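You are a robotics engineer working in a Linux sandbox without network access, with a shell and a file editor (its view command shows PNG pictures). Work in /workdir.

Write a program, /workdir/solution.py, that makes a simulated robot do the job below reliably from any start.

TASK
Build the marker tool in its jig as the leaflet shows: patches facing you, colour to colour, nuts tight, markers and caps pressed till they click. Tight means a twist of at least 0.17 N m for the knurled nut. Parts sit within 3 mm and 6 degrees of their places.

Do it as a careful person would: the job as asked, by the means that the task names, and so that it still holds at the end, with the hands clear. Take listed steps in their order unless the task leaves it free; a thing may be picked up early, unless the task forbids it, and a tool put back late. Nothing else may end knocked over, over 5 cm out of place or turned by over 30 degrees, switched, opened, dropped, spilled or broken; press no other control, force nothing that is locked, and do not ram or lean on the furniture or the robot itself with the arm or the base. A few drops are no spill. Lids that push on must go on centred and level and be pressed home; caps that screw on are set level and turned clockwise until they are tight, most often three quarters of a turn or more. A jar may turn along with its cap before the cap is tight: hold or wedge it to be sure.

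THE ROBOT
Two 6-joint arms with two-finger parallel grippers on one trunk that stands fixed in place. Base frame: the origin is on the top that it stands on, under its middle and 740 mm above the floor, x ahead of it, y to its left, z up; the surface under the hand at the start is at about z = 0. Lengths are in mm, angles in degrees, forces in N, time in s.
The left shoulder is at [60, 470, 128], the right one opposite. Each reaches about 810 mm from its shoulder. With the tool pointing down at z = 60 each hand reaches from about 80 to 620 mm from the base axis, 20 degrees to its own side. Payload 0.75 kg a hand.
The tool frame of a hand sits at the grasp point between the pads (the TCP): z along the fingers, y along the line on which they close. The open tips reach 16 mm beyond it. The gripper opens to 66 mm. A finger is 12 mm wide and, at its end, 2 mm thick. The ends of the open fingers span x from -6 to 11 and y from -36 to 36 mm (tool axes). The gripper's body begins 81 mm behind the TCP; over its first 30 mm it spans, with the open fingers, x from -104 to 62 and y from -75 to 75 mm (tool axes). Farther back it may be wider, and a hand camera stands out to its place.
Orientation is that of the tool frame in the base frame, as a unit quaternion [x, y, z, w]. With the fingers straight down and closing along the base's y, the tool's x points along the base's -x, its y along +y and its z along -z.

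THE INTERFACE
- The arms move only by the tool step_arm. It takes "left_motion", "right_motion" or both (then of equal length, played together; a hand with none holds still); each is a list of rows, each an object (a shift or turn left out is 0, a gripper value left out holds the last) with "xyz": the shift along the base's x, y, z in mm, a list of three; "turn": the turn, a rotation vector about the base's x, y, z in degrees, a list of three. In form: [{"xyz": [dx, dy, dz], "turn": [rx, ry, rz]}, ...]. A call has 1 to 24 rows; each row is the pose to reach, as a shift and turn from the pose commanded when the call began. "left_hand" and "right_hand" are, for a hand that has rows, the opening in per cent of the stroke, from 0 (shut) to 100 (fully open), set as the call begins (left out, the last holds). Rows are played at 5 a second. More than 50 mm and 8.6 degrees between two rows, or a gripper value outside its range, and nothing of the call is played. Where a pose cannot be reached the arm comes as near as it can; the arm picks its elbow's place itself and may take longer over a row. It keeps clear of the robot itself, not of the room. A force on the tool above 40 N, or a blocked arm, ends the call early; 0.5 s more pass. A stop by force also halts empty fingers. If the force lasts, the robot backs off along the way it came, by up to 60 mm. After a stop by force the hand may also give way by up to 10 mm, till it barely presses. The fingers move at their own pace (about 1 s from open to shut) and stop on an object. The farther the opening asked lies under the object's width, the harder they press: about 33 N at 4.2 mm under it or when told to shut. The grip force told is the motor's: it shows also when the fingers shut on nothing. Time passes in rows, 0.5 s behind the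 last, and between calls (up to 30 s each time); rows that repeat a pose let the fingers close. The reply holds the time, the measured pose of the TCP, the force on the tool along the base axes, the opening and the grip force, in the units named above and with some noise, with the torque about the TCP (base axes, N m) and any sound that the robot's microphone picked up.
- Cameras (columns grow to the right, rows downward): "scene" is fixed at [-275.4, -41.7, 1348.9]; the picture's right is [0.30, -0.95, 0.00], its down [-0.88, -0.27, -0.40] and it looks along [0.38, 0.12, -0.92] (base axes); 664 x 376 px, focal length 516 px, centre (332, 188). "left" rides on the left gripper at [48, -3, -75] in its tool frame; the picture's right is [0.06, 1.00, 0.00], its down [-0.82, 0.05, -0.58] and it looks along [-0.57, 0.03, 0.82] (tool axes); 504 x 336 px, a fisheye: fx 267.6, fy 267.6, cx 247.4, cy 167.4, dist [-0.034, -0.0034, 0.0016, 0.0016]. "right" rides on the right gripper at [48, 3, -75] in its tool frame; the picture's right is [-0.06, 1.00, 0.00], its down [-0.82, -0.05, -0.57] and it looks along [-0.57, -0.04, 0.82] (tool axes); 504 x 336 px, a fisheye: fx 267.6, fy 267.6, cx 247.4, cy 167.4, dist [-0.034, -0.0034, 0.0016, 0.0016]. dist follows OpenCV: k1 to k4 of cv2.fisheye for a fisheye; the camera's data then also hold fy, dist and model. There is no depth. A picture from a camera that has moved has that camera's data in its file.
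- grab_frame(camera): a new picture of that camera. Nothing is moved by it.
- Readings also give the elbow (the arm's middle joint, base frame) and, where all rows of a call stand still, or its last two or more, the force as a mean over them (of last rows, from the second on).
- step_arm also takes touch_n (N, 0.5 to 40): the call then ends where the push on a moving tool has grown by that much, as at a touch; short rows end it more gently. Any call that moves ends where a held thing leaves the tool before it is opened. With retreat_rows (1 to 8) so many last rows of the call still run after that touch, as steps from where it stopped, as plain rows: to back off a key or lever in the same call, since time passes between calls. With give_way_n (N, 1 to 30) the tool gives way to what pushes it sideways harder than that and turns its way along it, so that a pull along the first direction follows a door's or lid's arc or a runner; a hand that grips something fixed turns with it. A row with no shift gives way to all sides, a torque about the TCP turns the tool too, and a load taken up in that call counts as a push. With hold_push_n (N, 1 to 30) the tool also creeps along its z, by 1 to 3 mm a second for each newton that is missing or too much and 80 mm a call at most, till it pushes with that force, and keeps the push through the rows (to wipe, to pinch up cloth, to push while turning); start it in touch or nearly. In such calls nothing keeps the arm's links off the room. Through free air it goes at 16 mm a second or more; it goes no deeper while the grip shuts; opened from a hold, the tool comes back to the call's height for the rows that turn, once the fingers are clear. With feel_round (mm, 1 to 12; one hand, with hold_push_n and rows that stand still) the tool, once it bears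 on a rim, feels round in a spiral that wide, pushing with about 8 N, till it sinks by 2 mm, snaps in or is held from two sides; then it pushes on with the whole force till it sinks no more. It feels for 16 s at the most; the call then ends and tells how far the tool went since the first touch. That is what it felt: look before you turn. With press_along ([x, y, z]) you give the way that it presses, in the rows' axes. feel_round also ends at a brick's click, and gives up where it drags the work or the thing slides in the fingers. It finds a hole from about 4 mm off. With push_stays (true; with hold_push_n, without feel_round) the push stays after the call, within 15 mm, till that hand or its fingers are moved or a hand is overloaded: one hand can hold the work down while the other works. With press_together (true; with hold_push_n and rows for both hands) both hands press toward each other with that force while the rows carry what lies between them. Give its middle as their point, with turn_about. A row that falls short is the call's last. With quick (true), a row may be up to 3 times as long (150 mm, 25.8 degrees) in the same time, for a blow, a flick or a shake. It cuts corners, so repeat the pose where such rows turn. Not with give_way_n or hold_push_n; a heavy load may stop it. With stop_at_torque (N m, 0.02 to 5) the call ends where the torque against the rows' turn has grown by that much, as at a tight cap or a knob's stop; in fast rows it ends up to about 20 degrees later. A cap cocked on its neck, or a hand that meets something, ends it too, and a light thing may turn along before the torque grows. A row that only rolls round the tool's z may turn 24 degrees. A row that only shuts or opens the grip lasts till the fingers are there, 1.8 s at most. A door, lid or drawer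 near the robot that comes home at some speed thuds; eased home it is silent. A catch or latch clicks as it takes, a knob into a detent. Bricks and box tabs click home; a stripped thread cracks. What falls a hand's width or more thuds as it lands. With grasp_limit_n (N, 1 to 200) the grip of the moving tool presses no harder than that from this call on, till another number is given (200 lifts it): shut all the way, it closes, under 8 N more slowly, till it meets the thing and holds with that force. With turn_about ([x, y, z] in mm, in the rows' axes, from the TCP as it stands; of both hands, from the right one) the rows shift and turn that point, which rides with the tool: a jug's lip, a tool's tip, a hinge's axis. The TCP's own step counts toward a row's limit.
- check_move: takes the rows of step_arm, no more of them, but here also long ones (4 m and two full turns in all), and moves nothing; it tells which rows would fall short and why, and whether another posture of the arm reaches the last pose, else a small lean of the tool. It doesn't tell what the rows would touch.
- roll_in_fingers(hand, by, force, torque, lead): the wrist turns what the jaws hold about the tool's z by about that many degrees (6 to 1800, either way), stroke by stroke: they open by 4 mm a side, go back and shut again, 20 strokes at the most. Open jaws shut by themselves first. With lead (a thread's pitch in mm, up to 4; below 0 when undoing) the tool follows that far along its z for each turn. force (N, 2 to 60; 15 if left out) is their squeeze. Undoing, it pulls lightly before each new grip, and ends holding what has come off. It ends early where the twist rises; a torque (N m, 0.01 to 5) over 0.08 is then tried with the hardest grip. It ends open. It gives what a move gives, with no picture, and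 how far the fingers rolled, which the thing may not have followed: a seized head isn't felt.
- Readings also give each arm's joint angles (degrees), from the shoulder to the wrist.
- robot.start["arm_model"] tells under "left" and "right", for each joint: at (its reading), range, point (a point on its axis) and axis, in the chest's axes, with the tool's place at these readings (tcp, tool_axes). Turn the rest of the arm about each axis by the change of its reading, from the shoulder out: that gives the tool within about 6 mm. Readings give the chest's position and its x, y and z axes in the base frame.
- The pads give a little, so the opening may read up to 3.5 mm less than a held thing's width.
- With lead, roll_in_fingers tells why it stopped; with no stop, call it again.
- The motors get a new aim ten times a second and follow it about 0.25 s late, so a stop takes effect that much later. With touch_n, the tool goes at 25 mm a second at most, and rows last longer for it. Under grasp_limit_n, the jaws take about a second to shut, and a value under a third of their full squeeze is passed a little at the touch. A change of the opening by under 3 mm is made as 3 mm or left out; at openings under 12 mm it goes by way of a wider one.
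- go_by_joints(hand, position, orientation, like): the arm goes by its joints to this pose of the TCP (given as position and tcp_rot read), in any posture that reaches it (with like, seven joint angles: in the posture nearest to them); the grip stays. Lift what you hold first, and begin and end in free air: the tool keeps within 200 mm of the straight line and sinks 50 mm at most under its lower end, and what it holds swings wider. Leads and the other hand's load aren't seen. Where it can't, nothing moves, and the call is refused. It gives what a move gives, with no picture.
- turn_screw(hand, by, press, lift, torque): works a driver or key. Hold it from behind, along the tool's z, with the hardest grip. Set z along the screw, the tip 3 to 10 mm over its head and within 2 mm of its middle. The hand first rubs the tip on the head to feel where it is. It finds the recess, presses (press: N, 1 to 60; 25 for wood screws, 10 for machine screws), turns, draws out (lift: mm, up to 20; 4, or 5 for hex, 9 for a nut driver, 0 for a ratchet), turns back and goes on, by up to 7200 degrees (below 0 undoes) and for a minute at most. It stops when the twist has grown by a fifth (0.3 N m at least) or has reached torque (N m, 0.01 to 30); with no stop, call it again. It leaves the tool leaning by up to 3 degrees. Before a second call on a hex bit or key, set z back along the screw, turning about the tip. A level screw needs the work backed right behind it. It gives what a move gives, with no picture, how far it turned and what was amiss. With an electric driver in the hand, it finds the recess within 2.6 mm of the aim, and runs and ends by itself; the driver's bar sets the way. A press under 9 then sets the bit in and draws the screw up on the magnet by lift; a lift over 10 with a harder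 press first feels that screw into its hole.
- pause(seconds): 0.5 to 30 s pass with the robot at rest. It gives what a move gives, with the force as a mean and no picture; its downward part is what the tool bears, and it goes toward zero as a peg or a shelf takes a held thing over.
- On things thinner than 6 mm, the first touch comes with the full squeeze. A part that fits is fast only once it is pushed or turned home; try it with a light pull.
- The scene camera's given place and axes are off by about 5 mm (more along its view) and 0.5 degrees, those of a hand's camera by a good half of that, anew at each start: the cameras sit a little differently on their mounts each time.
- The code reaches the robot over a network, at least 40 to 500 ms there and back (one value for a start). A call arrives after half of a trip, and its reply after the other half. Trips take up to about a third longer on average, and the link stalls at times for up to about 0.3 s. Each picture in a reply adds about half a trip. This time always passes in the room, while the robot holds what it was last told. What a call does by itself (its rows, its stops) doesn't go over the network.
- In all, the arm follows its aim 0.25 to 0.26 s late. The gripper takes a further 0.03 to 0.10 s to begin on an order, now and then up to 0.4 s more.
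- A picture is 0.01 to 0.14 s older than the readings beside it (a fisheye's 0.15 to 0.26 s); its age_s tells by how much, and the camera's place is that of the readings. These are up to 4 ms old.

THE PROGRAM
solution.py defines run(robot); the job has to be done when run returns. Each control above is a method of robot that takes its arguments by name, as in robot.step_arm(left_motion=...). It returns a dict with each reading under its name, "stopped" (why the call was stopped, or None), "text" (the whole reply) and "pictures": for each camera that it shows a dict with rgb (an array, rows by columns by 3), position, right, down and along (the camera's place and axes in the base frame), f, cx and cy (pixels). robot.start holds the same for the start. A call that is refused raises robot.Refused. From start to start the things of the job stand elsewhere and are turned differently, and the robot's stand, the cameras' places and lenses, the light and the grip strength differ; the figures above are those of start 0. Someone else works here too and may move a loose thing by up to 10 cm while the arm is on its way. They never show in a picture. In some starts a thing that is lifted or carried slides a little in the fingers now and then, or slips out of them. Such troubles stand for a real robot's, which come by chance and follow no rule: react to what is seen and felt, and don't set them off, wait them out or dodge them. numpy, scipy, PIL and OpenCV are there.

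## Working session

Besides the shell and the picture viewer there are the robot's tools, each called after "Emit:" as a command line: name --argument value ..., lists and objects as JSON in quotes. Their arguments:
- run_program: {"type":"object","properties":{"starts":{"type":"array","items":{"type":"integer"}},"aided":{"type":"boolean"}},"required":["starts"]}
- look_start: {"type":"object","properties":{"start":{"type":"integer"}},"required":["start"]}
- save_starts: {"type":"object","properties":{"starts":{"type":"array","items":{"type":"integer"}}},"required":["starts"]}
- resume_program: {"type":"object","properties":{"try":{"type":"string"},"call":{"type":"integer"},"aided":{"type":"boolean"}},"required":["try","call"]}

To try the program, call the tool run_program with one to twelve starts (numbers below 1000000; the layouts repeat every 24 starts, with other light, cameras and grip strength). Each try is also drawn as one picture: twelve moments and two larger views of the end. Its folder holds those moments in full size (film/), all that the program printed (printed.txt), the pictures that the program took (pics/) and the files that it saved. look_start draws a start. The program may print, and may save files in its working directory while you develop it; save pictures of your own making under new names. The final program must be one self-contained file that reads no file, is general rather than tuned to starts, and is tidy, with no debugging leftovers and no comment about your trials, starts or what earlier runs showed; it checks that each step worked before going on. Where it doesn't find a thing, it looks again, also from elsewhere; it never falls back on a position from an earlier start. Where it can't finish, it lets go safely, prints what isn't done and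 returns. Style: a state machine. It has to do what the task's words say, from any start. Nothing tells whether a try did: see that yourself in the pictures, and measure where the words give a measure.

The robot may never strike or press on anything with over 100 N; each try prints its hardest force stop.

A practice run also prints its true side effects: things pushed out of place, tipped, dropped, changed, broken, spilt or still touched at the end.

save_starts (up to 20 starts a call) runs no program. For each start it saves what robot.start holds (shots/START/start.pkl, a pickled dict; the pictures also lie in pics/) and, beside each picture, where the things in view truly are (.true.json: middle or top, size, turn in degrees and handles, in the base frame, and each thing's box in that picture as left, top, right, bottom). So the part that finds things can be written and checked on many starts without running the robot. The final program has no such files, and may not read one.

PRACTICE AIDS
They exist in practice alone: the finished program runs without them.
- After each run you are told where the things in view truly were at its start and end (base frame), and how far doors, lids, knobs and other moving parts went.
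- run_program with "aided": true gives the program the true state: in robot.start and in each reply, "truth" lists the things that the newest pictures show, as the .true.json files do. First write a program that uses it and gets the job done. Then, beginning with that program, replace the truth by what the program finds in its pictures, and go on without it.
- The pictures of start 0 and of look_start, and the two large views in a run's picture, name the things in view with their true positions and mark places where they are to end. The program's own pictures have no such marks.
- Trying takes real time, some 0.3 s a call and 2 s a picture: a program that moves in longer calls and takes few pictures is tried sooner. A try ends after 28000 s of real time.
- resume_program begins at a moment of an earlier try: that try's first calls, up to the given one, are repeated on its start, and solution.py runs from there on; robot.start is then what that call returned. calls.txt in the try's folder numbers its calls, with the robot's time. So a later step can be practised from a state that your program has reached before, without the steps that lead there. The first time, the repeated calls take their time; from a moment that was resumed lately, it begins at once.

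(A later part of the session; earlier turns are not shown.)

```bash
cd /workdir; cat src/m_job.py
```

```text
# ------------------------------------------------------------------- the job

# For each kind: its height in the housing when let go, how far above that it enters, and its carrying height.
FITS = {"housing": (0, 10, 90), "spring": (64.5, 15.5, 45), "plunger": (46.5, 33.5, 65), "plate": (80, 18, 50),
        "nut": (90, 8, 40), "marker": (56, 40, 65), "cap": (142, 20, 60)}
FASTENED = ("nut", "marker", "cap")
MOST_TROUBLES = 9


class Step:
    """A part, and where along the housing it belongs."""

    def __init__(self, part, x=0.0):
        self.part, self.x = part, x
        self.done = self.let_in = self.lost = False
        self.troubles = self.catches = self.put_off = 0
        self.blanks = []


class Job:
    """The state machine. Each state is a method that returns the next one."""

    def __init__(self, robot):
        self.cell = cell = Cell(robot)
        self.room = cell.room
        coloured = lambda kind: [Step(cell.add(kind, None, colour), x) for colour, x in zip(COLOURS, BORES)][::-1]
        self.steps = ([Step(cell.add("housing", None))] + [Step(cell.add("spring", None), x) for x in BORES]
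                      + coloured("plunger") + [Step(cell.add("plate", None))]
                      + [Step(cell.add("nut", None), x) for x in STUDS] + coloured("marker") + coloured("cap"))
        self.step, self.housing = self.steps[0], self.steps[0].part
        self.hand = self.trouble = None
        self.aside = False

    def run(self, state=None):
        state = state or self.survey
        for _ in range(60 * len(self.steps)):
            try:
                state = state()
            except (Trouble, self.cell.robot.Refused) as trouble:
                print(f"trouble: {trouble}")
                self.trouble, state = trouble, self.recover
            if state is None:
                break
        undone = [str(step.part) for step in self.steps if not step.done]
        print("not done: " + ", ".join(undone) if undone else "the marker tool is built")

    @property
    def part(self):
        return self.step.part

    @property
    def goal(self):
        frame = self.housing.T if self.steps[0].done else self.cell.jig.T @ pose(SEAT * EZ)
        return frame @ pose((self.step.x, 0, FITS[self.part.kind][0]))

    @property
    def anchor(self):
        """The thing that takes the part."""
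        if self.part is self.housing:
            return self.cell.jig
        kind = {"marker": "plunger", "cap": "marker"}.get(self.part.kind, "housing")
        return next(s.part for s in self.steps if s.part.kind == kind and s.part.colour in (None, self.part.colour))

    def survey(self):
        parts = [step.part for step in self.steps]
        self.cell.survey()
        self.cell.detect(parts, self.cell.views)
        print([str(s.part) for s in self.steps if s.part.T is None])  # DEV
        self.cell.fill_rack([part for part in parts if part.kind == "marker"])
        return self.choose

    def choose(self):
        self.hand = None
        _keep(self.cell.robot, self, str(self.step and self.step.part))  # DEV
        pending = [step for step in self.steps if not step.done]
        if not pending:
            return self.finish
        pending.sort(key=lambda step: (list(FITS).index(step.part.kind), step.put_off))
        unseen = [step for step in pending if step.part.T is None and step.troubles < 2]
        in_the_way = [step for step in pending[1:] if pending[0].part is self.housing and self.on_jig(step.part)]
        self.step = (unseen + in_the_way + pending)[0]
        self.aside = self.step is not pending[0]
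        if _STOP(self): return None  # DEV
        return self.search if self.step.lost or self.part.T is None else self.inspect

    def is_at_goal(self, aside, above):
        """Whether the part stands within some way of its place's axis, and no more than some way above it."""
        off = self.part.T[:3, 3] - self.goal[:3, 3]
        return not self.aside and norm(off[:2]) < aside and -10 < off[2] < above and not is_lying(self.part.T)

    def on_jig(self, part):
        return part.T is not None and np.all(np.abs(place(inverse(self.cell.jig.T), part.middle)[:2]) < (105, 50))

    def search(self):
        """Looks for the part round where it was last seen, then all over the bench for all that is missing."""
        cell, part, step = self.cell, self.part, self.step
        if part.T is not None:
            x, y, _ = point = part.middle * (1, 1, 0)
            out = azimuth(point - cell.arm_for(point).shoulder)
            views = cell.look_at(point, out + np.array([-80, -25, 25, 80]), 230, self.room.things)
            cell.detect([part], views, (x - 140, x + 140, y - 140, y + 140), step.blanks)
        if part.T is None:
            missing = [s.part for s in self.steps if not s.done and s.part.T is None]
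            cell.detect(missing, cell.comb(), blanks=step.blanks)
        if part.T is None:
            step.troubles += 1
            raise Trouble(f"the {part} was not found")
        print("  found", part, part.middle)  # DEV
        step.lost = False
        return self.choose

    def inspect(self):
        """Looks closely at a spring, which shows faintly, and at the ends of a part that lies."""
        part = self.part
        if part.kind == "spring":
            point = np.r_[part.middle[:2], support(self.room.standing(), part.middle[:2])]
            out = azimuth(point - self.cell.arm_for(point).shoulder)
            views = self.cell.look_at(part.middle, (out - 50, out + 50), skip=[part], slant=22)
            found, sure = best_reading(views, ("spring",), None, self.room.standing(part), point)
            print("  inspect", part, found.middle, is_lying(found.T), len(views), round(sure, 2))  # DEV
            if sure < 0.4:
                self.step.blanks.append(part.middle)
                raise Lost("there is no spring where one was thought to be")
            part.T = found.T
        elif is_lying(part.T):
            views = [view for z, look in ((0, 0), (2 * part.shape.middle[2], 180)) for view in
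                     self.cell.look_at(place(part.T, z * EZ), [azimuth(part.axis) + look], skip=[part], slant=22)]
            T, sure = refit(part, views, self.room.standing(part))
            if sure < 0.4:
                raise Lost(f"the {part} is not where it was")
            part.T = T
            print("  inspect", part, len(views), round(sure, 2), open_end_lead(part, views, self.room.standing(part)))  # DEV
            if part.kind != "marker" and open_end_lead(part, views, self.room.standing(part)) < 0:
                part.T = end_for_end(part)
        return self.plan

    def plan(self):
        """Plans to bring the part to its place or, failing that, to where the left arm can get at it."""
        cell, part, rise = self.cell, self.part, FITS[self.part.kind][2]
        self.room.cramped = False
        plan = None if self.aside else plan_fit(self.room, cell.left, part, self.goal, rise)
        peers = [step for step in self.steps if step.part.kind == part.kind and not step.done]
        if plan is None and part.kind == "marker" and not self.aside and self.step.put_off < len(peers) - 1:
            self.step.put_off += 1
            return self.choose
        self.aside = plan is None
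        arms = sorted(cell.arms, key=lambda arm: norm(part.middle - arm.shoulder))
        for self.room.cramped, tilt, arm in itertools.product((False, True), resting_tilts(part), arms):
            plan = plan or plan_aside(self.room, arm, cell.left, part, self.goal, rise, tilt)
        if plan is None:
            self.step.put_off += 1
            raise Trouble(f"there is no way to take the {part}")
        print(part, plan.arm.side, "aside" * self.aside, "cost %.1f lean %.0f" % (plan.cost, angle_between(plan.grasp.hold[:3, 2], -EZ)), plan.opening, plan.release)  # DEV
        self.hand = Hand(cell, part, plan)
        return self.pick

    def pick(self):
        self.hand.pick()
        if self.part.kind in FASTENED and self.is_at_goal(3, 7):
            self.hand.resume()
            return self.screw if self.part.kind == "nut" else self.press
        self.hand.lift()
        return self.set_aside if self.aside else self.fit

    def set_aside(self):
        self.hand.set_down()
        return self.choose

    def put_back(self):
        """A spring turns in the fingers where it catches, so it is taken anew."""
        self.hand.put_back()
        return self.choose

    def fit(self):
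        hand, kind, catches = self.hand, self.part.kind, self.step.catches
        _, entry, rise = FITS[kind]
        hand.carry(rise)
        hand.align(entry, self.anchor, 0.7 * math.sqrt(max(catches - 1, 0)) * heading(137 * catches))
        if _STOP(self, "aligned"): return None  # DEV
        if kind == "housing":
            hand.enter(entry, 7)
            hand.sink(-3)
        elif kind == "nut":
            hand.start_thread(-np.sign(self.step.x) * self.housing.T[:3, 0])
            return self.screw
        else:
            hand.insert(entry, 4 * (kind in FASTENED))
        return self.press if kind in FASTENED else self.let_go

    def press(self):
        if not self.hand.press():
            self.hand.release()
            raise Trouble(f"the {self.part} did not click")
        return self.let_go

    def screw(self):
        self.hand.screw()
        return self.let_go

    def let_go(self):
        self.step.let_in = True
        self.hand.release()
        return self.check

    def check(self):
        """Makes sure by sight that the part is in its place."""
        cell, part, step = self.cell, self.part, self.step
        self.hand = None
        if part.kind == "spring":
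            return self.check_spring
        goal, others = self.goal, self.room.standing(part)
        part.T = max(spins_of(part, goal), key=lambda T: np.trace(T[:3, :3].T @ part.T[:3, :3]))
        views = [] if part is self.housing else [cell.picture(cell.left)]
        for looks in ((-50, 50), (-90, 0)) if part is self.housing else ((), (-50, 50)):
            views += cell.look_at(part.middle + 10 * EZ, looks, 170, self.room.things, 22)
            for view in views:
                view.set_pose(inverse(cell.drift(view)) @ view.T)
            T, share = seated_pose(part, views, others)
            print("  check", twist_between(part.T, T), round(share, 2))  # DEV
            off = T[:3, 3] - goal[:3, 3]
            seated = norm(off[:2]) < 2.8 and -5 < off[2] < 2.8 and angle_between(T[:3, 2], goal[:3, 2]) < 4
            if share > 0.3 and seated and (step.let_in or part.kind not in FASTENED):
                part.T = flat_pose(*T[:2, 3], SEAT, yaw_of(T)) if part is self.housing else part.T
                step.done = True
                return self.choose
        step.let_in = False
        if share > 0.3:
            part.T = T
            raise Trouble(f"the {part} is not seated")
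        raise Lost(f"the {part} is not in its place")

    def check_spring(self):
        """Looks for the wire in the bore. In deep shade none shows; then it must have been let go inside."""
        cell, mouth = self.cell, self.housing.T @ pose((self.step.x, 0, HOUSING_TOP))
        seen = glints_in(mouth, cell.picture(cell.left))
        for look in (-60, 10, 80):
            seen = seen or any(glints_in(mouth, view) for view in cell.look_at(mouth[:3, 3], [look], 150, self.room.things, -12))
        print("  glints", seen)  # DEV
        if not seen and not self.step.let_in:
            raise Lost("the spring is not in its bore")
        self.part.T, self.step.done = None, True
        return self.choose

    def recover(self):
        """Gets the hand clear, and goes on from what it holds."""
        step, hand = self.step, self.hand
        step.troubles += 1
        if step.troubles > MOST_TROUBLES:
            return {1: self.give_up, 2: self.give_up, 3: self.finish}.get(step.troubles - MOST_TROUBLES)
        if self.cell.jig is None:
            return self.survey
        taken = hand is not None and hand.taken is not None
        step.catches += isinstance(self.trouble, Caught)
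        if hand is not None and hand.withdraw(FITS[self.part.kind][2]):
            if self.part.kind == "spring" and isinstance(self.trouble, Caught):
                return self.put_back
            return self.set_aside if self.aside else self.fit
        if taken and self.is_at_goal(30, 90):
            return self.check
        step.lost = taken or isinstance(self.trouble, Lost)
        if step.lost and self.part.T is not None:
            self.part.T = shifted(self.part.T, (10 - place(self.part.T, self.part.shape.rims)[:, 2].min()) * EZ)
        return self.choose

    def give_up(self):
        """Puts back a part that is still in the hand."""
        hand = self.hand
        if hand is not None and hand.withdraw(FITS[self.part.kind][2]):
            hand.put_back()
        return self.finish

    def finish(self):
        for arm in self.cell.arms:
            self.cell.park(arm)
        return None


def run(robot):
    Job(robot).run()
```

```bash
cd /workdir; cat src/a_core.py src/b_arm.py
```

```text
import itertools
import math

import cv2
import numpy as np
from scipy.optimize import minimize
from scipy.spatial.transform import Rotation

cv2.setNumThreads(1)

# ------------------------------------------------------------------ geometry
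# Lengths are in mm and angles in degrees; a pose is a 4 x 4 matrix.

EX, EY, EZ = np.eye(3)


class Trouble(Exception):
    """A step did not work out and may be tried again."""


def unit(v):
    v = np.asarray(v, float)
    return v / (np.linalg.norm(v, axis=-1, keepdims=True) + 1e-12)


def norm(v):
    return float(np.linalg.norm(v))


def wrap(angle, period=360.0):
    return (angle + period / 2) % period - period / 2


def heading(angle):
    return np.array([math.cos(math.radians(angle)), math.sin(math.radians(angle)), 0.0])


def azimuth(v):
    return math.degrees(math.atan2(v[1], v[0]))


def angle_between(a, b):
    return math.degrees(math.atan2(norm(np.cross(a, b)), float(np.dot(a, b))))


def turn(vector):
    """Rotation matrix of a rotation vector."""
    return cv2.Rodrigues(np.radians(np.asarray(vector, float)))[0]


def turn_of(R):
    """Rotation vector of a rotation matrix."""
    return Rotation.from_matrix(R).as_rotvec(degrees=True)


def turn_onto(a, b):
    """The least rotation that takes direction a to direction b."""
    axis = np.cross(a, b)
    if norm(axis) < 1e-9:
        axis = np.cross(a, EX if abs(a[0]) < 0.9 else EY)
    return turn(unit(axis) * angle_between(a, b))


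def pose(p=(0, 0, 0), R=None):
    T = np.eye(4)
    T[:3, 3] = p
    if R is not None:
        T[:3, :3] = R
    return T


def flat_pose(x, y, z=0.0, yaw=0.0):
    return pose((x, y, z), turn(EZ * yaw))


def inverse(T):
    return pose(-T[:3, :3].T @ T[:3, 3], T[:3, :3].T)


def place(T, points):
    return np.asarray(points, float) @ T[:3, :3].T + T[:3, 3]


def shifted(T, shift):
    return pose(T[:3, 3] + shift, T[:3, :3])


def twisted(T, twist, about=None):
    """T shifted by twist[:3] and turned by twist[3:] about a point."""
    about = T[:3, 3] if about is None else about
    R = turn(twist[3:])
    return pose(about + R @ (T[:3, 3] - about) + twist[:3], R @ T[:3, :3])


def twist_between(A, B):
    return np.r_[B[:3, 3] - A[:3, 3], turn_of(B[:3, :3] @ A[:3, :3].T)]


def yaw_of(T):
    return azimuth(T[:3, 0])


def tool_turn(look, lean=0.0, toward=None):
    """Fingers down with the camera looking along a heading, then leant toward a heading."""
    toward = look if toward is None else toward
    down = np.c_[-heading(look), heading(look + 90), -EZ]
    return turn(-lean * heading(toward + 90)) @ down


# ---------------------------------------------------------------- kinematics

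UPPER_ARM = np.array([60.0, 0.0, 300.0])
FOREARM, HAND = 300.0, 200.0
TOOL_AXES = np.array([[0, 0, 1.0], [0, 1, 0], [-1, 0, 0]])
JOINT_RANGE = np.array([[-175, 175], [-104, 70], [18, 178], [-175, 175], [-105, 126], [-175, 175.0]])


def about(axis, angle):
    c, s = math.cos(math.radians(angle)), math.sin(math.radians(angle))
    if axis == 0:
        return np.array([[1, 0, 0], [0, c, -s], [0, s, c]])
    if axis == 1:
        return np.array([[c, 0, s], [0, 1, 0], [-s, 0, c]])
    return np.array([[c, -s, 0], [s, c, 0], [0, 0, 1]])


class Linkage:
    """An arm's nominal kinematics, and the corrections that make them true.

    The corrections are six joint offsets, a shift and a turn of the camera on
    its mount (tool axes) and a shift of the arm's base.
    """

    def __init__(self, side):
        self.sign = -1.0 if side == "left" else 1.0
        self.shoulder = np.array([60.0, -470.0 * self.sign, 127.8])
        along = np.array([0, 0, 1.0]) @ about(1, 35.0)
        self.mount = pose((48.0, 3.0 * self.sign, -75.0),
                          about(2, 3.5 * self.sign) @ np.c_[EY, np.cross(along, EY), along])
        self.fix = np.zeros(15)

    def chain(self, q):
        """The tool's pose, and a point on each joint's axis with its direction."""
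        g = self.sign
        R1 = about(2, g * q[0])
        R2 = R1 @ about(1, q[1])
        R3 = R2 @ about(1, q[2] - 90)
        R4 = R3 @ about(0, g * q[3])
        R5 = R4 @ about(1, q[4])
        R6 = R5 @ about(0, g * q[5])
        elbow = self.shoulder + R2 @ UPPER_ARM
        wrist = elbow + R3[:, 0] * FOREARM
        points = np.array([self.shoulder, self.shoulder, elbow, wrist, wrist, wrist])
        axes = np.array([g * EZ, R1[:, 1], R1[:, 1], g * R3[:, 0], R4[:, 1], g * R5[:, 0]])
        return pose(wrist + R6[:, 0] * HAND, R6 @ TOOL_AXES), points, axes

    def nominal(self, q):
        return self.chain(q)[0]

    def jacobian(self, q, point):
        """Shift of a point and turn of the tool for a degree of each joint."""
        _, points, axes = self.chain(q)
        return np.vstack([np.radians(np.cross(axes, point - points)).T, axes.T])

    def refine(self, q, T):
        """The joint angles next to q that give the nominal pose T."""
        for _ in range(2):
            now = self.nominal(q)
            J = self.jacobian(q, now[:3, 3])
            q = q + np.linalg.solve(J.T @ J + 1e-3 * np.eye(6), J.T @ twist_between(now, T))
        return q

    def tool(self, q):
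        return shifted(self.nominal(q + self.fix[:6]), self.fix[12:])

    def true_mount(self):
        return twisted(self.mount, self.fix[6:12])

    def camera(self, q):
        return self.tool(q) @ self.true_mount()

    def camera_jacobian(self, q):
        """Twist of the camera about its own place for each correction."""
        tool = self.tool(q)
        J = np.zeros((6, 15))
        J[:, :6] = self.jacobian(q + self.fix[:6], (tool @ self.true_mount())[:3, 3] - self.fix[12:])
        J[:3, 6:9] = J[3:, 9:12] = tool[:3, :3]
        J[:3, 12:] = np.eye(3)
        return J

    def solutions(self, T, margin=3.0):
        """All joint readings within range at which the tool truly has the pose T."""
        g, upper = self.sign, norm(UPPER_ARM)
        w = T[:3, 3] - self.fix[12:] - T[:3, 2] * HAND - self.shoulder
        d, flat = norm(w), math.hypot(w[0], w[1])
        if not 40 < d < upper + FOREARM - 0.5:
            return []
        crook = math.degrees(math.atan2(UPPER_ARM[0], UPPER_ARM[2]))
        rise = math.atan2(w[2], flat) + math.acos((upper ** 2 + d * d - FOREARM ** 2) / (2 * upper * d))
        q2 = 90 - math.degrees(rise) - crook
        q3 = 180 + crook - math.degrees(math.acos((upper ** 2 + FOREARM ** 2 - d * d) / (2 * upper * FOREARM)))
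        M = (about(2, azimuth(w)) @ about(1, q2 + q3 - 90)).T @ T[:3, :3] @ TOOL_AXES.T
        q5 = math.degrees(math.acos(min(1.0, max(-1.0, M[0, 0]))))
        q4, q6 = azimuth((-M[2, 0], M[1, 0])), azimuth((M[0, 2], M[0, 1]))
        found = []
        for a, b, c in ((q4, q5, q6), (q4 + 180, -q5, q6 + 180)):
            q = np.array([g * azimuth(w), q2, q3, wrap(g * a), b, wrap(g * c)]) - self.fix[:6]
            if np.all(q > JOINT_RANGE[:, 0] + margin) and np.all(q < JOINT_RANGE[:, 1] - margin):
                found.append(q)
        return found

    def solve(self, T, near, margin=1.0):
        found = self.solutions(T, margin)
        return min(found, key=lambda q: norm(q - near)) if found else None


# -------------------------------------------------------------------- motion

# How far each joint trails its aim: an offset, its sag for 100 mm of its load's lever, its friction, and
# the friction's growth with that lever. The values are refined as the arm moves.
LAG = np.array([[0, 0, 0.17, 0], [0.1, -0.36, 0.22, 0.21], [0.1, -0.18, 0.2, 0.09],
                [0, 0, 0.12, 0], [-0.05, -0.15, 0.22, 0], [0, 0, 0.2, 0]])
LAG_SPREAD = np.array([[0.1, 0, 0.08, 0], [0.15, 0.15, 0.1, 0.08], [0.15, 0.07, 0.1, 0.04],
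                       [0.1, 0.2, 0.07, 0], [0.1, 0.2, 0.08, 0.1], [0.1, 0, 0.08, 0]])
GIVE = np.array([0.3, 0.3, 0.13, 0.3, 0.15, 3.5])  # degrees for each N m
BEARING = 13.0  # N upward, more than the joints' friction feigns
SCATTER = 0.08  # degrees by which a joint that is driven is apt to miss


def least_step(J, miss):
    """The joint step that best takes away a miss. It drives few joints, since each that is driven scatters."""
    options = []
    for driven in itertools.product((0, 1), repeat=6):
        A = J * driven
        step = np.linalg.solve(A.T @ A + 1e-4 * np.eye(6), A.T @ miss)
        options.append((norm(miss - A @ step) ** 2 + norm(SCATTER * A) ** 2, step))
    return min(options, key=lambda option: option[0])[1]


class Arm(Linkage):
    """Moves one arm in true coordinates, making up for its joints' friction."""

    def __init__(self, cell, side):
        super().__init__(side)
        self.cell, self.side = cell, side
        self.lag_model, self.lag_doubt = LAG.copy(), np.array([np.diag(spread ** 2) for spread in LAG_SPREAD])
        self.way = np.zeros(6)
        self.reading_bias, self.cast = [], np.zeros(2, np.float32)
        self.q = self.width = self.force = self.torque = self.read = None
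        self.take(cell.robot.start)
        self.aim = self.aim_q = self.astray = None
        self.forget_aim()
        self.opening, self.load, self.hold = 100.0, None, None

    def take(self, reply):
        get = lambda name: reply[f"{self.side}_{name}"]
        self.read = pose(get("position"), Rotation.from_quat(get("tcp_rot")).as_matrix())
        self.q = self.refine(np.delete(np.array(get("joint angles"), float), 2), self.read)
        self.width = get("width")
        self.force = np.array(reply.get(f"{self.side}_mean force", get("force")))
        self.torque = np.array(get("ft_torque"))

    @property
    def T(self):
        return self.tool(self.q)

    def forget_aim(self):
        """After a stop or a push the robot aims somewhere near the pose that it measures."""
        self.aim, self.aim_q, self.astray = self.read, self.q.copy(), True

    def renew_aim(self):
        """Gives the robot a known aim again, where the arm stands in free air."""
        q = self.q + self.lag(self.q, 0)
        T = self.nominal(q)
        try:
            reply = self.cell.call("go_by_joints", hand=self.side, position=T[:3, 3].tolist(),
                                   orientation=Rotation.from_matrix(T[:3, :3]).as_quat().tolist(),
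                                   like=np.insert(q, 2, 0).tolist())
        except self.cell.robot.Refused:
            return
        if reply["stopped"]:
            self.forget_aim()
        else:
            self.aim, self.aim_q, self.astray = T, q, False

    def rows(self, poses):
        twists = [twist_between(self.aim, T) for T in poses]
        return [{"xyz": t[:3].tolist(), "turn": t[3:].tolist()} for t in twists]

    def play(self, aims, width=None, **options):
        """Commands joint aims as they are, row by row. Returns the last reply."""
        if width is not None:
            self.opening = float(np.clip(width / 0.66, 0, 100))
            options[f"{self.side}_hand"] = self.opening
        reply = None
        for first in range(0, len(aims), 24):
            part = aims[first:first + 24]
            poses = [self.nominal(q) for q in part]
            reply = self.cell.call("step_arm", **{f"{self.side}_motion": self.rows(poses)}, **options)
            if reply["stopped"] or "out of reach" in reply["text"]:
                self.forget_aim()
                reply["stopped"] = reply["stopped"] or "out of reach"
                break
            self.aim, self.aim_q = poses[-1], part[-1]
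        if "hold_push_n" in options:
            self.forget_aim()
        return reply

    def subdivide(self, aims, speed):
        """Joint aims with rows put in so that no step is longer than speed allows."""
        out, last = [], self.aim_q
        for q in aims:
            fine = [self.nominal(last + (q - last) * t) for t in np.linspace(0, 1, 5)]
            steps = [twist_between(a, b) for a, b in zip(fine, fine[1:])]
            need = 4 * max(max(norm(s[:3]) / speed, norm(s[3:]) / 7.6) for s in steps)
            count = max(1, math.ceil(max(need, np.abs(q - last).max() / 12)))
            out += [last + (q - last) * (i + 1) / count for i in range(count)]
            last = q
        return out

    def lag_terms(self, q, way):
        T, points, axes = self.chain(q)
        masses = ((points[2], 0.2 * (np.arange(6) < 2)), (points[3], 0.2), (points[3] + 100 * T[:3, 2], 0.6))
        lever = sum(share * (np.cross(EZ, at - points) * axes).sum(1) for at, share in masses) / 100
        return np.c_[np.ones(6), lever, way * np.ones(6), way * np.abs(lever)]

    def lag(self, q, way):
        """How far the aims lie from joints that turn up (1) or down (-1), or rest free of friction (0)."""
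        return (self.lag_terms(q, way) * self.lag_model).sum(1)

    def lead(self, path):
        """The aims that bring the joints along a path in spite of their friction."""
        aims, last = [], self.q
        for q in path:
            moving = np.abs(q - last) > 0.04
            self.way = np.where(moving, np.sign(q - last), self.way)
            last = np.where(moving, q, last)
            aims.append(last + self.lag(q, self.way * moving))
        return aims

    def follow(self, path, speed=42.0, rest=1, free=True, width=None, **options):
        """Goes through joint readings. In free air it learns how far the joints trail."""
        before = self.q if len(path) < 2 else path[-2]
        aims = self.subdivide(self.lead(path), speed)
        reply = self.play(aims + aims[-1:] * rest, width, **options)
        if reply["stopped"]:
            if free:
                raise Trouble(f"the {self.side} arm was stopped: {reply['stopped']}")
            return reply
        if free and rest and norm(self.miss(self.tool(path[-1]))) > 30:
            self.forget_aim()
            raise Trouble(f"the {self.side} arm did not get where it was sent")
        if free and self.astray:
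            self.renew_aim()
        elif free and rest:
            self.learn(np.abs(path[-1] - before) > 0.08)
        return reply

    def learn(self, driven):
        """Takes note of how far the joints that were driven now trail."""
        terms, surprise = self.lag_terms(self.q, self.way), self.aim_q - self.q - self.lag(self.q, self.way)
        for j in np.flatnonzero(driven):
            doubt = self.lag_doubt[j]
            doubt[0, 0] += 0.04 ** 2 + 0.1 * min(max(abs(surprise[j]) - 0.3, 0), 0.5) ** 2
            gain = doubt @ terms[j] / (terms[j] @ doubt @ terms[j] + 0.15 ** 2)
            self.lag_model[j] += gain * np.clip(surprise[j], -0.8, 0.8)
            doubt -= np.outer(gain, terms[j] @ doubt)

    def line(self, T, start=None, step=20.0):
        """Joint readings along the straight line to T, or None where there are none."""
        q = self.q if start is None else start
        first = self.tool(q)
        twist = twist_between(first, T)
        count = max(1, math.ceil(max(norm(twist[:3]) / step, norm(twist[3:]) / 6)))
        path = []
        for i in range(count):
            new = self.solve(twisted(first, twist * (i + 1) / count), q)
            if new is None or np.abs(new - q).max() > 45:
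                return None
            path.append(new)
            q = new
        return path

    def move(self, T, speed=30.0, **options):
        path = self.line(T, step=0.8 * speed)
        if path is None:
            raise Trouble(f"the {self.side} arm has no straight way")
        return self.follow(path, speed + 14, **options)

    def miss(self, T, point=(0, 0, 0)):
        """How far a point of the tool is from where it would be with the tool at T."""
        return place(T, point) - place(self.T, point)

    def settle(self, T, point=(0, 0, 0), side=0.5, height=1.0, tries=6, yaw=1.5):
        """Corrects the pose until the tool's point is within the given bounds, or rises off what it bears on."""
        bounds = np.array([side, side, height, 1.2, 1.2, yaw])
        for _ in range(tries):
            if self.force[2] > BEARING:
                T = shifted(T, (height + 0.3 - self.miss(T, point)[2]) * EZ)
            miss = np.r_[self.miss(T, point), twist_between(self.T, T)[3:]] / bounds
            if max(norm(miss[:2]), *np.abs(miss[2:])) < 1:
                return
            self.follow([self.q + least_step(self.jacobian(self.q, place(self.read, point)) / bounds[:, None], miss)])

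    def swing(self, point, rise):
        """The joint step that raises a point of the tool by the shoulder alone."""
        return rise / self.jacobian(self.q, place(self.read, point))[2, 1] * (np.arange(6) == 1)

    def bend(self, force, point):
        """How far the joints' aims have to lie beyond a touch for the tool to press with a force at a point."""
        return GIVE * (np.degrees(self.jacobian(self.q, point)[:3]).T @ force) / 1000

    def grip(self, width, rows=1, **options):
        """Works the fingers with the joints aimed at the middle of their friction, where they don't creep."""
        return self.play([self.q + self.lag(self.q, 0)] * rows, width, **options)
```

```bash
cd /workdir; cat src/g_room.py src/i_grasp.py
```

```text
# ------------------------------------------------------------- keeping clear

FINGER_STATIONS = np.array([16, 10, 4, -3, -11, -20, -30, -42, -55, -72])
STRAYS = 40.0
FOOT_ZONE = turned_shape((0, 86, 115))


def body_balls(arm, q, width):
    """Balls (x, y, z, radius) that cover an arm with its hand. The fingers are points and come first."""
    T, points, axes = arm.chain(q + arm.fix[:6])
    fingers = finger_points(width, FINGER_STATIONS).reshape(-1, 3)
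    hand = np.vstack([np.c_[fingers, np.zeros(len(fingers))], HAND_BALLS])
    hand[:, :3] = place(T, hand[:, :3])
    shoulder, elbow, wrist = points[1:4]
    corner = shoulder + turn(-axes[1] * 11.31) @ (elbow - shoulder) * 0.98
    links = [(*(elbow + t * (wrist - elbow)), 36) for t in np.linspace(0.1, 0.9, 6)]
    links += [(*(p + side * 33 * axes[1]), 24) for p in (corner, elbow) for side in (-1, 1)]
    return np.vstack([hand, links]) + np.r_[arm.fix[12:], 0]


def guard_gap(arm, q, width):
    """How far the hand is from the zone round its arm's foot that the robot, going by its readings, keeps out of."""
    if norm((arm.nominal(q)[:3, 3] - arm.shoulder)[:2]) > 300:
        return math.inf
    balls = body_balls(arm, q - arm.fix[:6], width)
    return (FOOT_ZONE.distance(balls[:, :3] - arm.fix[12:] - arm.shoulder * (1, 1, 0)) - balls[:, 3]).min()


def fixed_things():
    """The robot's pole and the arms' feet."""
    foot = turned_shape((0, 22, 112), (22, 150, 66))
    return [Thing("pole", turned_shape((0, 900, 52)), pose()),
            Thing("foot", foot, pose((60, 470, 0))), Thing("foot", foot, pose((60, -470, 0)))]


class Room:
    """What the hands have to keep clear of."""

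    def __init__(self):
        self.things = fixed_things()
        self.wall = 595.0
        self.cramped = False  # whether grasps may be planned without a margin

    def standing(self, *skip):
        return [t for t in self.things if t.T is not None and t not in skip]

    def gaps(self, balls, skip=()):
        """Each ball's distance from the nearest thing, up to 40 mm."""
        centres, radii = balls[:, :3], balls[:, 3]
        gaps = np.minimum(self.wall - centres[:, 1] - radii, 40.0)
        things = self.standing(*skip)
        middles, sizes = np.array([t.middle for t in things]), np.array([t.shape.radius for t in things])
        near = np.linalg.norm(centres - middles[:, None], axis=2) < sizes[:, None] + radii + 40
        for thing, which in zip(things, near):
            if which.any():
                gaps[which] = np.minimum(gaps[which], thing.distance(centres[which]) - radii[which])
        return gaps

    def clearance(self, arm, q, width):
        """How far an arm and its load are from everything, and from the layer where strays may lie."""
        balls = body_balls(arm, q, width)
        if arm.load is not None:
            hull = place(arm.tool(q) @ arm.hold, arm.load.shape.hull)
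            balls = np.vstack([balls, np.c_[hull, np.zeros(len(hull))]])
        return min(self.gaps(balls, [arm.load]).min(), (balls[:, 2] - balls[:, 3]).min() - STRAYS, guard_gap(arm, q, width))

    def leg_is_free(self, arm, a, b, width, needs):
        """Whether the joints can go straight from a to b. needs gives the room wanted at a point."""
        ends = arm.tool(a)[:3, 3], arm.tool(b)[:3, 3]
        count = math.ceil(max(norm(ends[0] - ends[1]) / 18, np.abs(b - a).max() / 5, 1))
        for i in sorted(range(1, count + 1), key=lambda i: -(i & -i)):
            q = a + (b - a) * i / count
            if self.clearance(arm, q, width) < needs(q):
                return False
        return True

    def way(self, arm, goal, width, thorough=True):
        """Joint readings that lead to the goal through free air, or None."""
        ends = [(arm.tool(q)[:3, 3], self.clearance(arm, q, width)) for q in (arm.q, goal)]
        for most, growth in ((18.0, 0.12), (9.0, 0.04))[:1 + thorough]:
            def needs(q):
                at = arm.tool(q)[:3, 3]
                return min([most] + [room - 2 + growth * norm(at - end) for end, room in ends])

            def free(a, b):
                key = a.tobytes() + b.tobytes()
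                if key not in known:
                    known[key] = self.leg_is_free(arm, a, b, width, needs)
                return known[key]

            known = {}
            way = plain_way(arm, goal, free)
            if way is not None:
                return way
        return grown_way(arm.q, goal, free) if thorough else None


def detours(arm, q):
    """Joint readings above and beside q."""
    T = arm.tool(q)
    out = unit((T[:3, 3] - arm.shoulder) * (1, 1, 0))
    steps = ((50, 0), (110, 0), (60, 60), (60, -60), (170, 0), (130, 110), (130, -110), (0, 90))
    found = [arm.solve(shifted(T, up * EZ + away * out), q) for up, away in steps]
    return [new for new in found if new is not None] + [q - (0, lift, 0, 0, 0, 0) for lift in (8, 16) if q[1] > 0]


def plain_way(arm, goal, free):
    """The shortest of the ways over a few likely points whose legs are all free."""
    start = arm.q
    if free(start, goal):
        return [goal]
    firsts = [q for q in detours(arm, start) if free(start, q)]
    lasts = [q for q in detours(arm, goal) if free(q, goal)]
    high = [np.r_[max(q[0], 20), -5, 85, 0, 90, q[5]] for q in (start, goal, (start + goal) / 2)]
    ways = [[q] for q in firsts + lasts + detours(arm, (start + goal) / 2) + high] + [[a, b] for a in firsts for b in lasts]
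    ways += [[a, m, b] for a in firsts[:2] for m in high for b in lasts[:2]]
    length = lambda way: np.abs(np.diff([start, *way, goal], axis=0)[:, :5]).sum() + 15 * len(way)
    for way in sorted(ways, key=length):
        if all(free(a, b) for a, b in zip([start] + way, way + [goal])):
            return way + [goal]
    return None


def grown_way(start, goal, free):
    """A way found by growing random trees from both ends till they can be joined, or None."""
    random, trees = np.random.default_rng(0), ([[start]], [[goal]])
    low = np.maximum(np.minimum(start, goal) - (30, 40, 40, 30, 30, 30), JOINT_RANGE[:, 0] + 5)
    high = np.minimum(np.maximum(start, goal) + (30, 10, 25, 30, 30, 30), JOINT_RANGE[:, 1] - 5)
    nearest = lambda tree, q: min(tree, key=lambda branch: norm(branch[-1] - q))
    for n in range(500):
        aim = random.uniform(low, high)
        branch = nearest(trees[n % 2], aim)
        new = branch[-1] + unit(aim - branch[-1]) * random.uniform(4, 25)
        if new[4] > 12 and free(branch[-1], new):
            trees[n % 2].append(branch + [new])
            other = nearest(trees[1 - n % 2], new)
            if free(new, other[-1]):
                way = (branch + [new] + other[::-1])[::1 - 2 * (n % 2)]
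                short = [0]
                while short[-1] < len(way) - 1:
                    at = short[-1]
                    short.append(next((k for k in range(len(way) - 1, at + 1, -1) if free(way[at], way[k])), at + 1))
                return [way[k] for k in short[1:]]
    return None


# ----------------------------------------------------------- planning grasps

PAD_MIDDLE, FINGER_END = 2.7, 16.0
HOVER = 42.0
LEFT_SHOULDER = Linkage("left").shoulder
# For each kind: its width in the fingers, the height of the grasp and that of the fingertips
# when the tool is upright, and how far it is lifted to come free.
GRIPS = {"housing": (34, 68, 59, 30), "plate": (34, 5.5, 1.8, 35), "spring": (20.4, 22, 17.5, 40),
         "plunger": (18, 43, 37, 40), "nut": (23.2, 11, 6, 40), "marker": (11.4, 58, 50, 48), "cap": (15.2, 31, 24, 45)}
LEANS = {"housing": (0, 15, -15, 30, -30), "plate": (0, 8, -8), "nut": (0,),
         "marker": (0, 15, 25, 35, 45, 55, 65, 75)}
USUAL_LEANS = (0, 12, -12, 22, -22, 32, -32, 45, -45, 55, -55, 65, -65)


class Grasp:
    """A thing's pose in the hand, its width there, the point between the pads, and a cost."""

    def __init__(self, R, point, pad, width, cost):
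        self.hold, self.point, self.width, self.cost = inverse(pose(point - R @ pad, R)), point, width, cost


def grasps_of(thing, tilt, cramped):
    """The ways to hold a thing. One that is only ferried, to rest at a tilt, may be held at any slant or by its ends."""
    width, height, tips, _ = GRIPS[thing.kind]
    lying, awkward = is_lying(thing.T), tilt is not None and thing.kind in ROUND
    length = 2 * thing.shape.middle[2]

    def pad(slant, edge):
        deep, slant = height - tips, math.radians(abs(slant))
        if lying:
            deep = min(deep, (thing.shape.rounds[0, 4] - 1.4 - 5.5 * math.sin(slant)) / max(math.cos(slant), 0.1))
        return np.array([PAD_MIDDLE + edge, 0, FINGER_END - deep])

    places = [(height, 0, 0)]
    if awkward and thing.kind != "nut":
        places += [(z, 0, 5 + abs(z / length - 0.5) * 15) for z in length * np.array([0.08, 0.3, 0.92])] if lying else [
            (height, edge, 8) for edge in (-3.5, 3.5)]
    leans = range(-140, 141, 5 if cramped else 10) if awkward else LEANS.get(thing.kind, USUAL_LEANS)
    best_lean = (angle_between(thing.axis, EZ) + tilt) / 2 if awkward else 0
    for (z, edge, extra), lean, look in itertools.product(places, leans, (0,) if thing.kind in ROUND else (0, 180)):
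        if not lying or abs(lean) > 33:
            cost = extra + ((abs(lean) - best_lean) / 22) ** 2 + 3 * (lean < -20 and tilt is None)
            yield Grasp(tool_turn(look, lean), z * EZ, pad(90 - abs(lean), edge), width, cost)
    if awkward and lying and thing.kind in ("spring", "plunger", "cap"):
        for edge, slant, side in itertools.product((0, -3.5, 3.5), (0, 12, -12, 22, -22, 32, -32, 42, -42), (1, -1)):
            R = about(2, slant) @ np.c_[-side * EY, -side * EZ, EX]
            cost = 2 + 6 * (edge != 0) + (slant / 22) ** 2
            yield Grasp(R, thing.shape.middle, pad(slant, edge), np.ptp(thing.shape.rims[:, 2]), cost)


def spins_of(thing, T):
    """The poses that are as good as T, by the thing's symmetry."""
    if thing.kind not in ROUND:
        return [T @ flat_pose(0, 0, 0, a) for a in ((0, 180) if thing.kind == "plate" else (0,))]
    if is_lying(T):
        level = unit(np.cross(EZ, T[:3, 2]))
        return [pose(T[:3, 3], np.c_[np.cross(y, T[:3, 2]), y, T[:3, 2]]) for y in (level, -level)]
    return [T @ flat_pose(0, 0, 0, a) for a in range(0, 360, 15)]


def sources_of(thing):
    """The equal poses at which a thing may be taken."""
    sources = spins_of(thing, thing.T)
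    if thing.kind == "spring" and is_lying(thing.T):
        sources += spins_of(thing, end_for_end(thing))
    return sources


def reachable(arm, T):
    """The joint readings for a pose in the usual posture, or None."""
    return next((q for q in arm.solutions(T, 6) if q[4] > 14 and q[2] > 30), None)


def strain(q):
    return (abs(q[5]) / 150) ** 4 + (q[3] / 45) ** 2 + (max(55 - q[2], 0) / 15) ** 2 + (max(40 - q[4], 0) / 20) ** 2


def crowding(room, arm, q, width, thing):
    """A cost for how close the hand comes to other things; infinite where it would touch."""
    balls = body_balls(arm, q, width)
    fingers, floor = balls[:, 3] == 0, support(room.standing(), balls[:, :2])
    if (balls[:, 2] - floor).min() < -1:
        return math.inf
    balls[:, 2] = np.maximum(balls[:, 2], floor + 3)
    gaps = room.gaps(balls, [thing])
    finger_gap = gaps[fingers].min()
    body_gap = min(gaps[~fingers].min(), (balls[~fingers, 2] - balls[~fingers, 3]).min(), guard_gap(arm, q, width))
    if finger_gap < (-0.9 if room.cramped else 0.8) or body_gap < (0.3 if room.cramped else 3):
        return math.inf
    return 6 / (finger_gap + 1) + 25 / (body_gap + 2)


def backed(T, distance):
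    return T @ pose((0, 0, -distance))


def best_approach(room, arm, thing, poses, grasp, rise, bound=math.inf):
    """Of a thing's equal poses, the one best worked at with a grasp: (cost, pose, opening), or None."""
    best, options = None, []
    for T in poses:
        tool = T @ inverse(grasp.hold)
        qs = [reachable(arm, at) for at in (tool, backed(tool, HOVER), shifted(tool, rise * EZ))]
        if all(q is not None and np.abs(q - qs[0]).max() < 60 for q in qs):
            options.append((max(strain(q) for q in qs), T, qs))
    for cost, T, qs in sorted(options, key=lambda option: option[0]):
        eye, point = arm.camera(qs[1])[:3, 3], place(T, [grasp.point])
        screens = [t for t in room.standing(thing) if t.kind in ROUND and t.distance(point)[0] > 8]
        if cost < bound and not any(t.hides(eye, point, 4)[0] for t in screens):
            for spare in (20, 12, 7):
                width, total = min(grasp.width + spare, 66), cost + 14 / spare
                for q, share in zip(qs, (1, 0.2, 0.2)):
                    if total < bound:
                        total += share * crowding(room, arm, q, width, thing)
                if total < bound:
                    best, bound = (total, T, width), total
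    return best


class Plan:
    """How an arm takes a thing (at one of its equal poses) and where it puts it."""

    def __init__(self, cost, arm, grasp, source, opening, target, release):
        self.cost, self.arm, self.grasp = cost, arm, grasp
        self.source, self.opening, self.target, self.release = source, opening, target, release


def takes_of(room, arm, thing, tilt=None):
    """The good ways to take a thing, the best first: (cost, grasp, pose, opening)."""
    takes, bound = [], math.inf
    for grasp in sorted(grasps_of(thing, tilt, room.cramped), key=lambda grasp: grasp.cost):
        take = grasp.cost < bound and best_approach(room, arm, thing, sources_of(thing), grasp, GRIPS[thing.kind][3])
        if take:
            takes.append((grasp.cost + take[0], grasp, *take[1:]))
            bound = bound if tilt is None else min(bound, takes[-1][0] + 5)
    return sorted(takes, key=lambda take: take[0])


def plan_move(room, arm, thing, takes, target, rise):
    """The best plan to bring a thing to a target from a height above it, or None."""
    best, bound = None, math.inf
    for cost, grasp, source, opening in takes:
        put = cost + 1 < bound and best_approach(room, arm, thing, spins_of(thing, target), grasp, rise, bound - cost)
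        if put:
            bound = cost + put[0]
            best = Plan(bound, arm, grasp, source, opening, *put[1:])
    return best


def plan_fit(room, arm, thing, goal, rise):
    return plan_move(room, arm, thing, takes_of(room, arm, thing), goal, rise)


def free_spots(room, thing, arm):
    """Free places on the bench where an arm may set a thing down for the left one, the best first."""
    points = Chart([], (120, 440, -80, 460), 20).points(10).reshape(-1, 3)
    gaps = np.min([t.distance(points) for t in room.standing(thing)], axis=0) - thing.shape.radius
    reach = lambda shoulder: np.linalg.norm((points - shoulder)[:, :2], axis=1)
    cost = 900 / np.clip(gaps, 1e-3, 70) + sum(np.maximum(np.abs(reach(shoulder) - 360) - 110, 0) ** 2 / 400
                                               for shoulder in (arm.shoulder, LEFT_SHOULDER))
    spots = []
    for i in np.argsort(cost):
        if cost[i] < 110 and all(norm(points[i, :2] - spot[:2]) > 35 for spot in spots):
            spots.append(points[i] * (1, 1, 0))
    return spots[:8]


def resting_tilts(thing):
    """How a ferried thing may be set down. A fallen nut is stood up, a quarter of a turn at a time."""
    if thing.kind == "nut" and is_lying(thing.T):
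        return 0, 90
    return (90,) if thing.axis[2] < 0.7 or thing.kind in ("cap", "marker") else (0,)


def resting_poses(thing, spot, tilt):
    if tilt:
        return [lying_pose(thing.shape, spot, yaw) for yaw in range(0, 360, 45)]
    return [flat_pose(*spot, yaw) for yaw in ((0,) if thing.kind in ROUND else range(0, 360, 45))]


def plan_aside(room, arm, left, thing, goal, rise, tilt):
    """A plan to set a thing down on the bench, from where the left arm can bring it on; or None."""
    takes, was = takes_of(room, arm, thing, tilt), thing.T
    for spot in free_spots(room, thing, arm) if takes else ():
        options = []
        for thing.T in resting_poses(thing, spot, tilt):
            if thing.kind == "nut" and tilt:
                onward = plan_move(room, left, thing, takes_of(room, left, thing, 0), pose(spot), 50)
            else:
                onward = plan_fit(room, left, thing, goal, rise)
            if onward is not None:
                options.append((onward.cost, thing.T))
        thing.T = was
        for _, T in sorted(options, key=lambda option: option[0]):
            plan = plan_move(room, arm, thing, takes, T, 50)
            if plan is not None:
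                return plan
    return None


def viewpoint(room, arm, point, look, far, skip, slant):
    """Joint readings from which the camera sees a point well, about along a heading; or None."""
    options = []
    for swing, lean, more in itertools.product((0, 25, -25, 55, -55), (5, -12, 22, 40), (0, 45, 100)):
        options.append((abs(swing) / 30 + abs(lean - slant) / 25 + more / 35, look + swing, lean, far + more))
    for _, toward, lean, distance in sorted(options):
        R = tool_turn(toward, lean)
        eye = point - distance * R @ arm.mount[:3, :3] @ unit([0, -0.26, 1])
        q = reachable(arm, pose(eye - R @ arm.true_mount()[:3, 3], R))
        if q is not None and room.clearance(arm, q, 66) > 10:
            if not any(t.hides(eye, point[None], 4)[0] for t in room.standing(*skip)):
                return q
    return None
```

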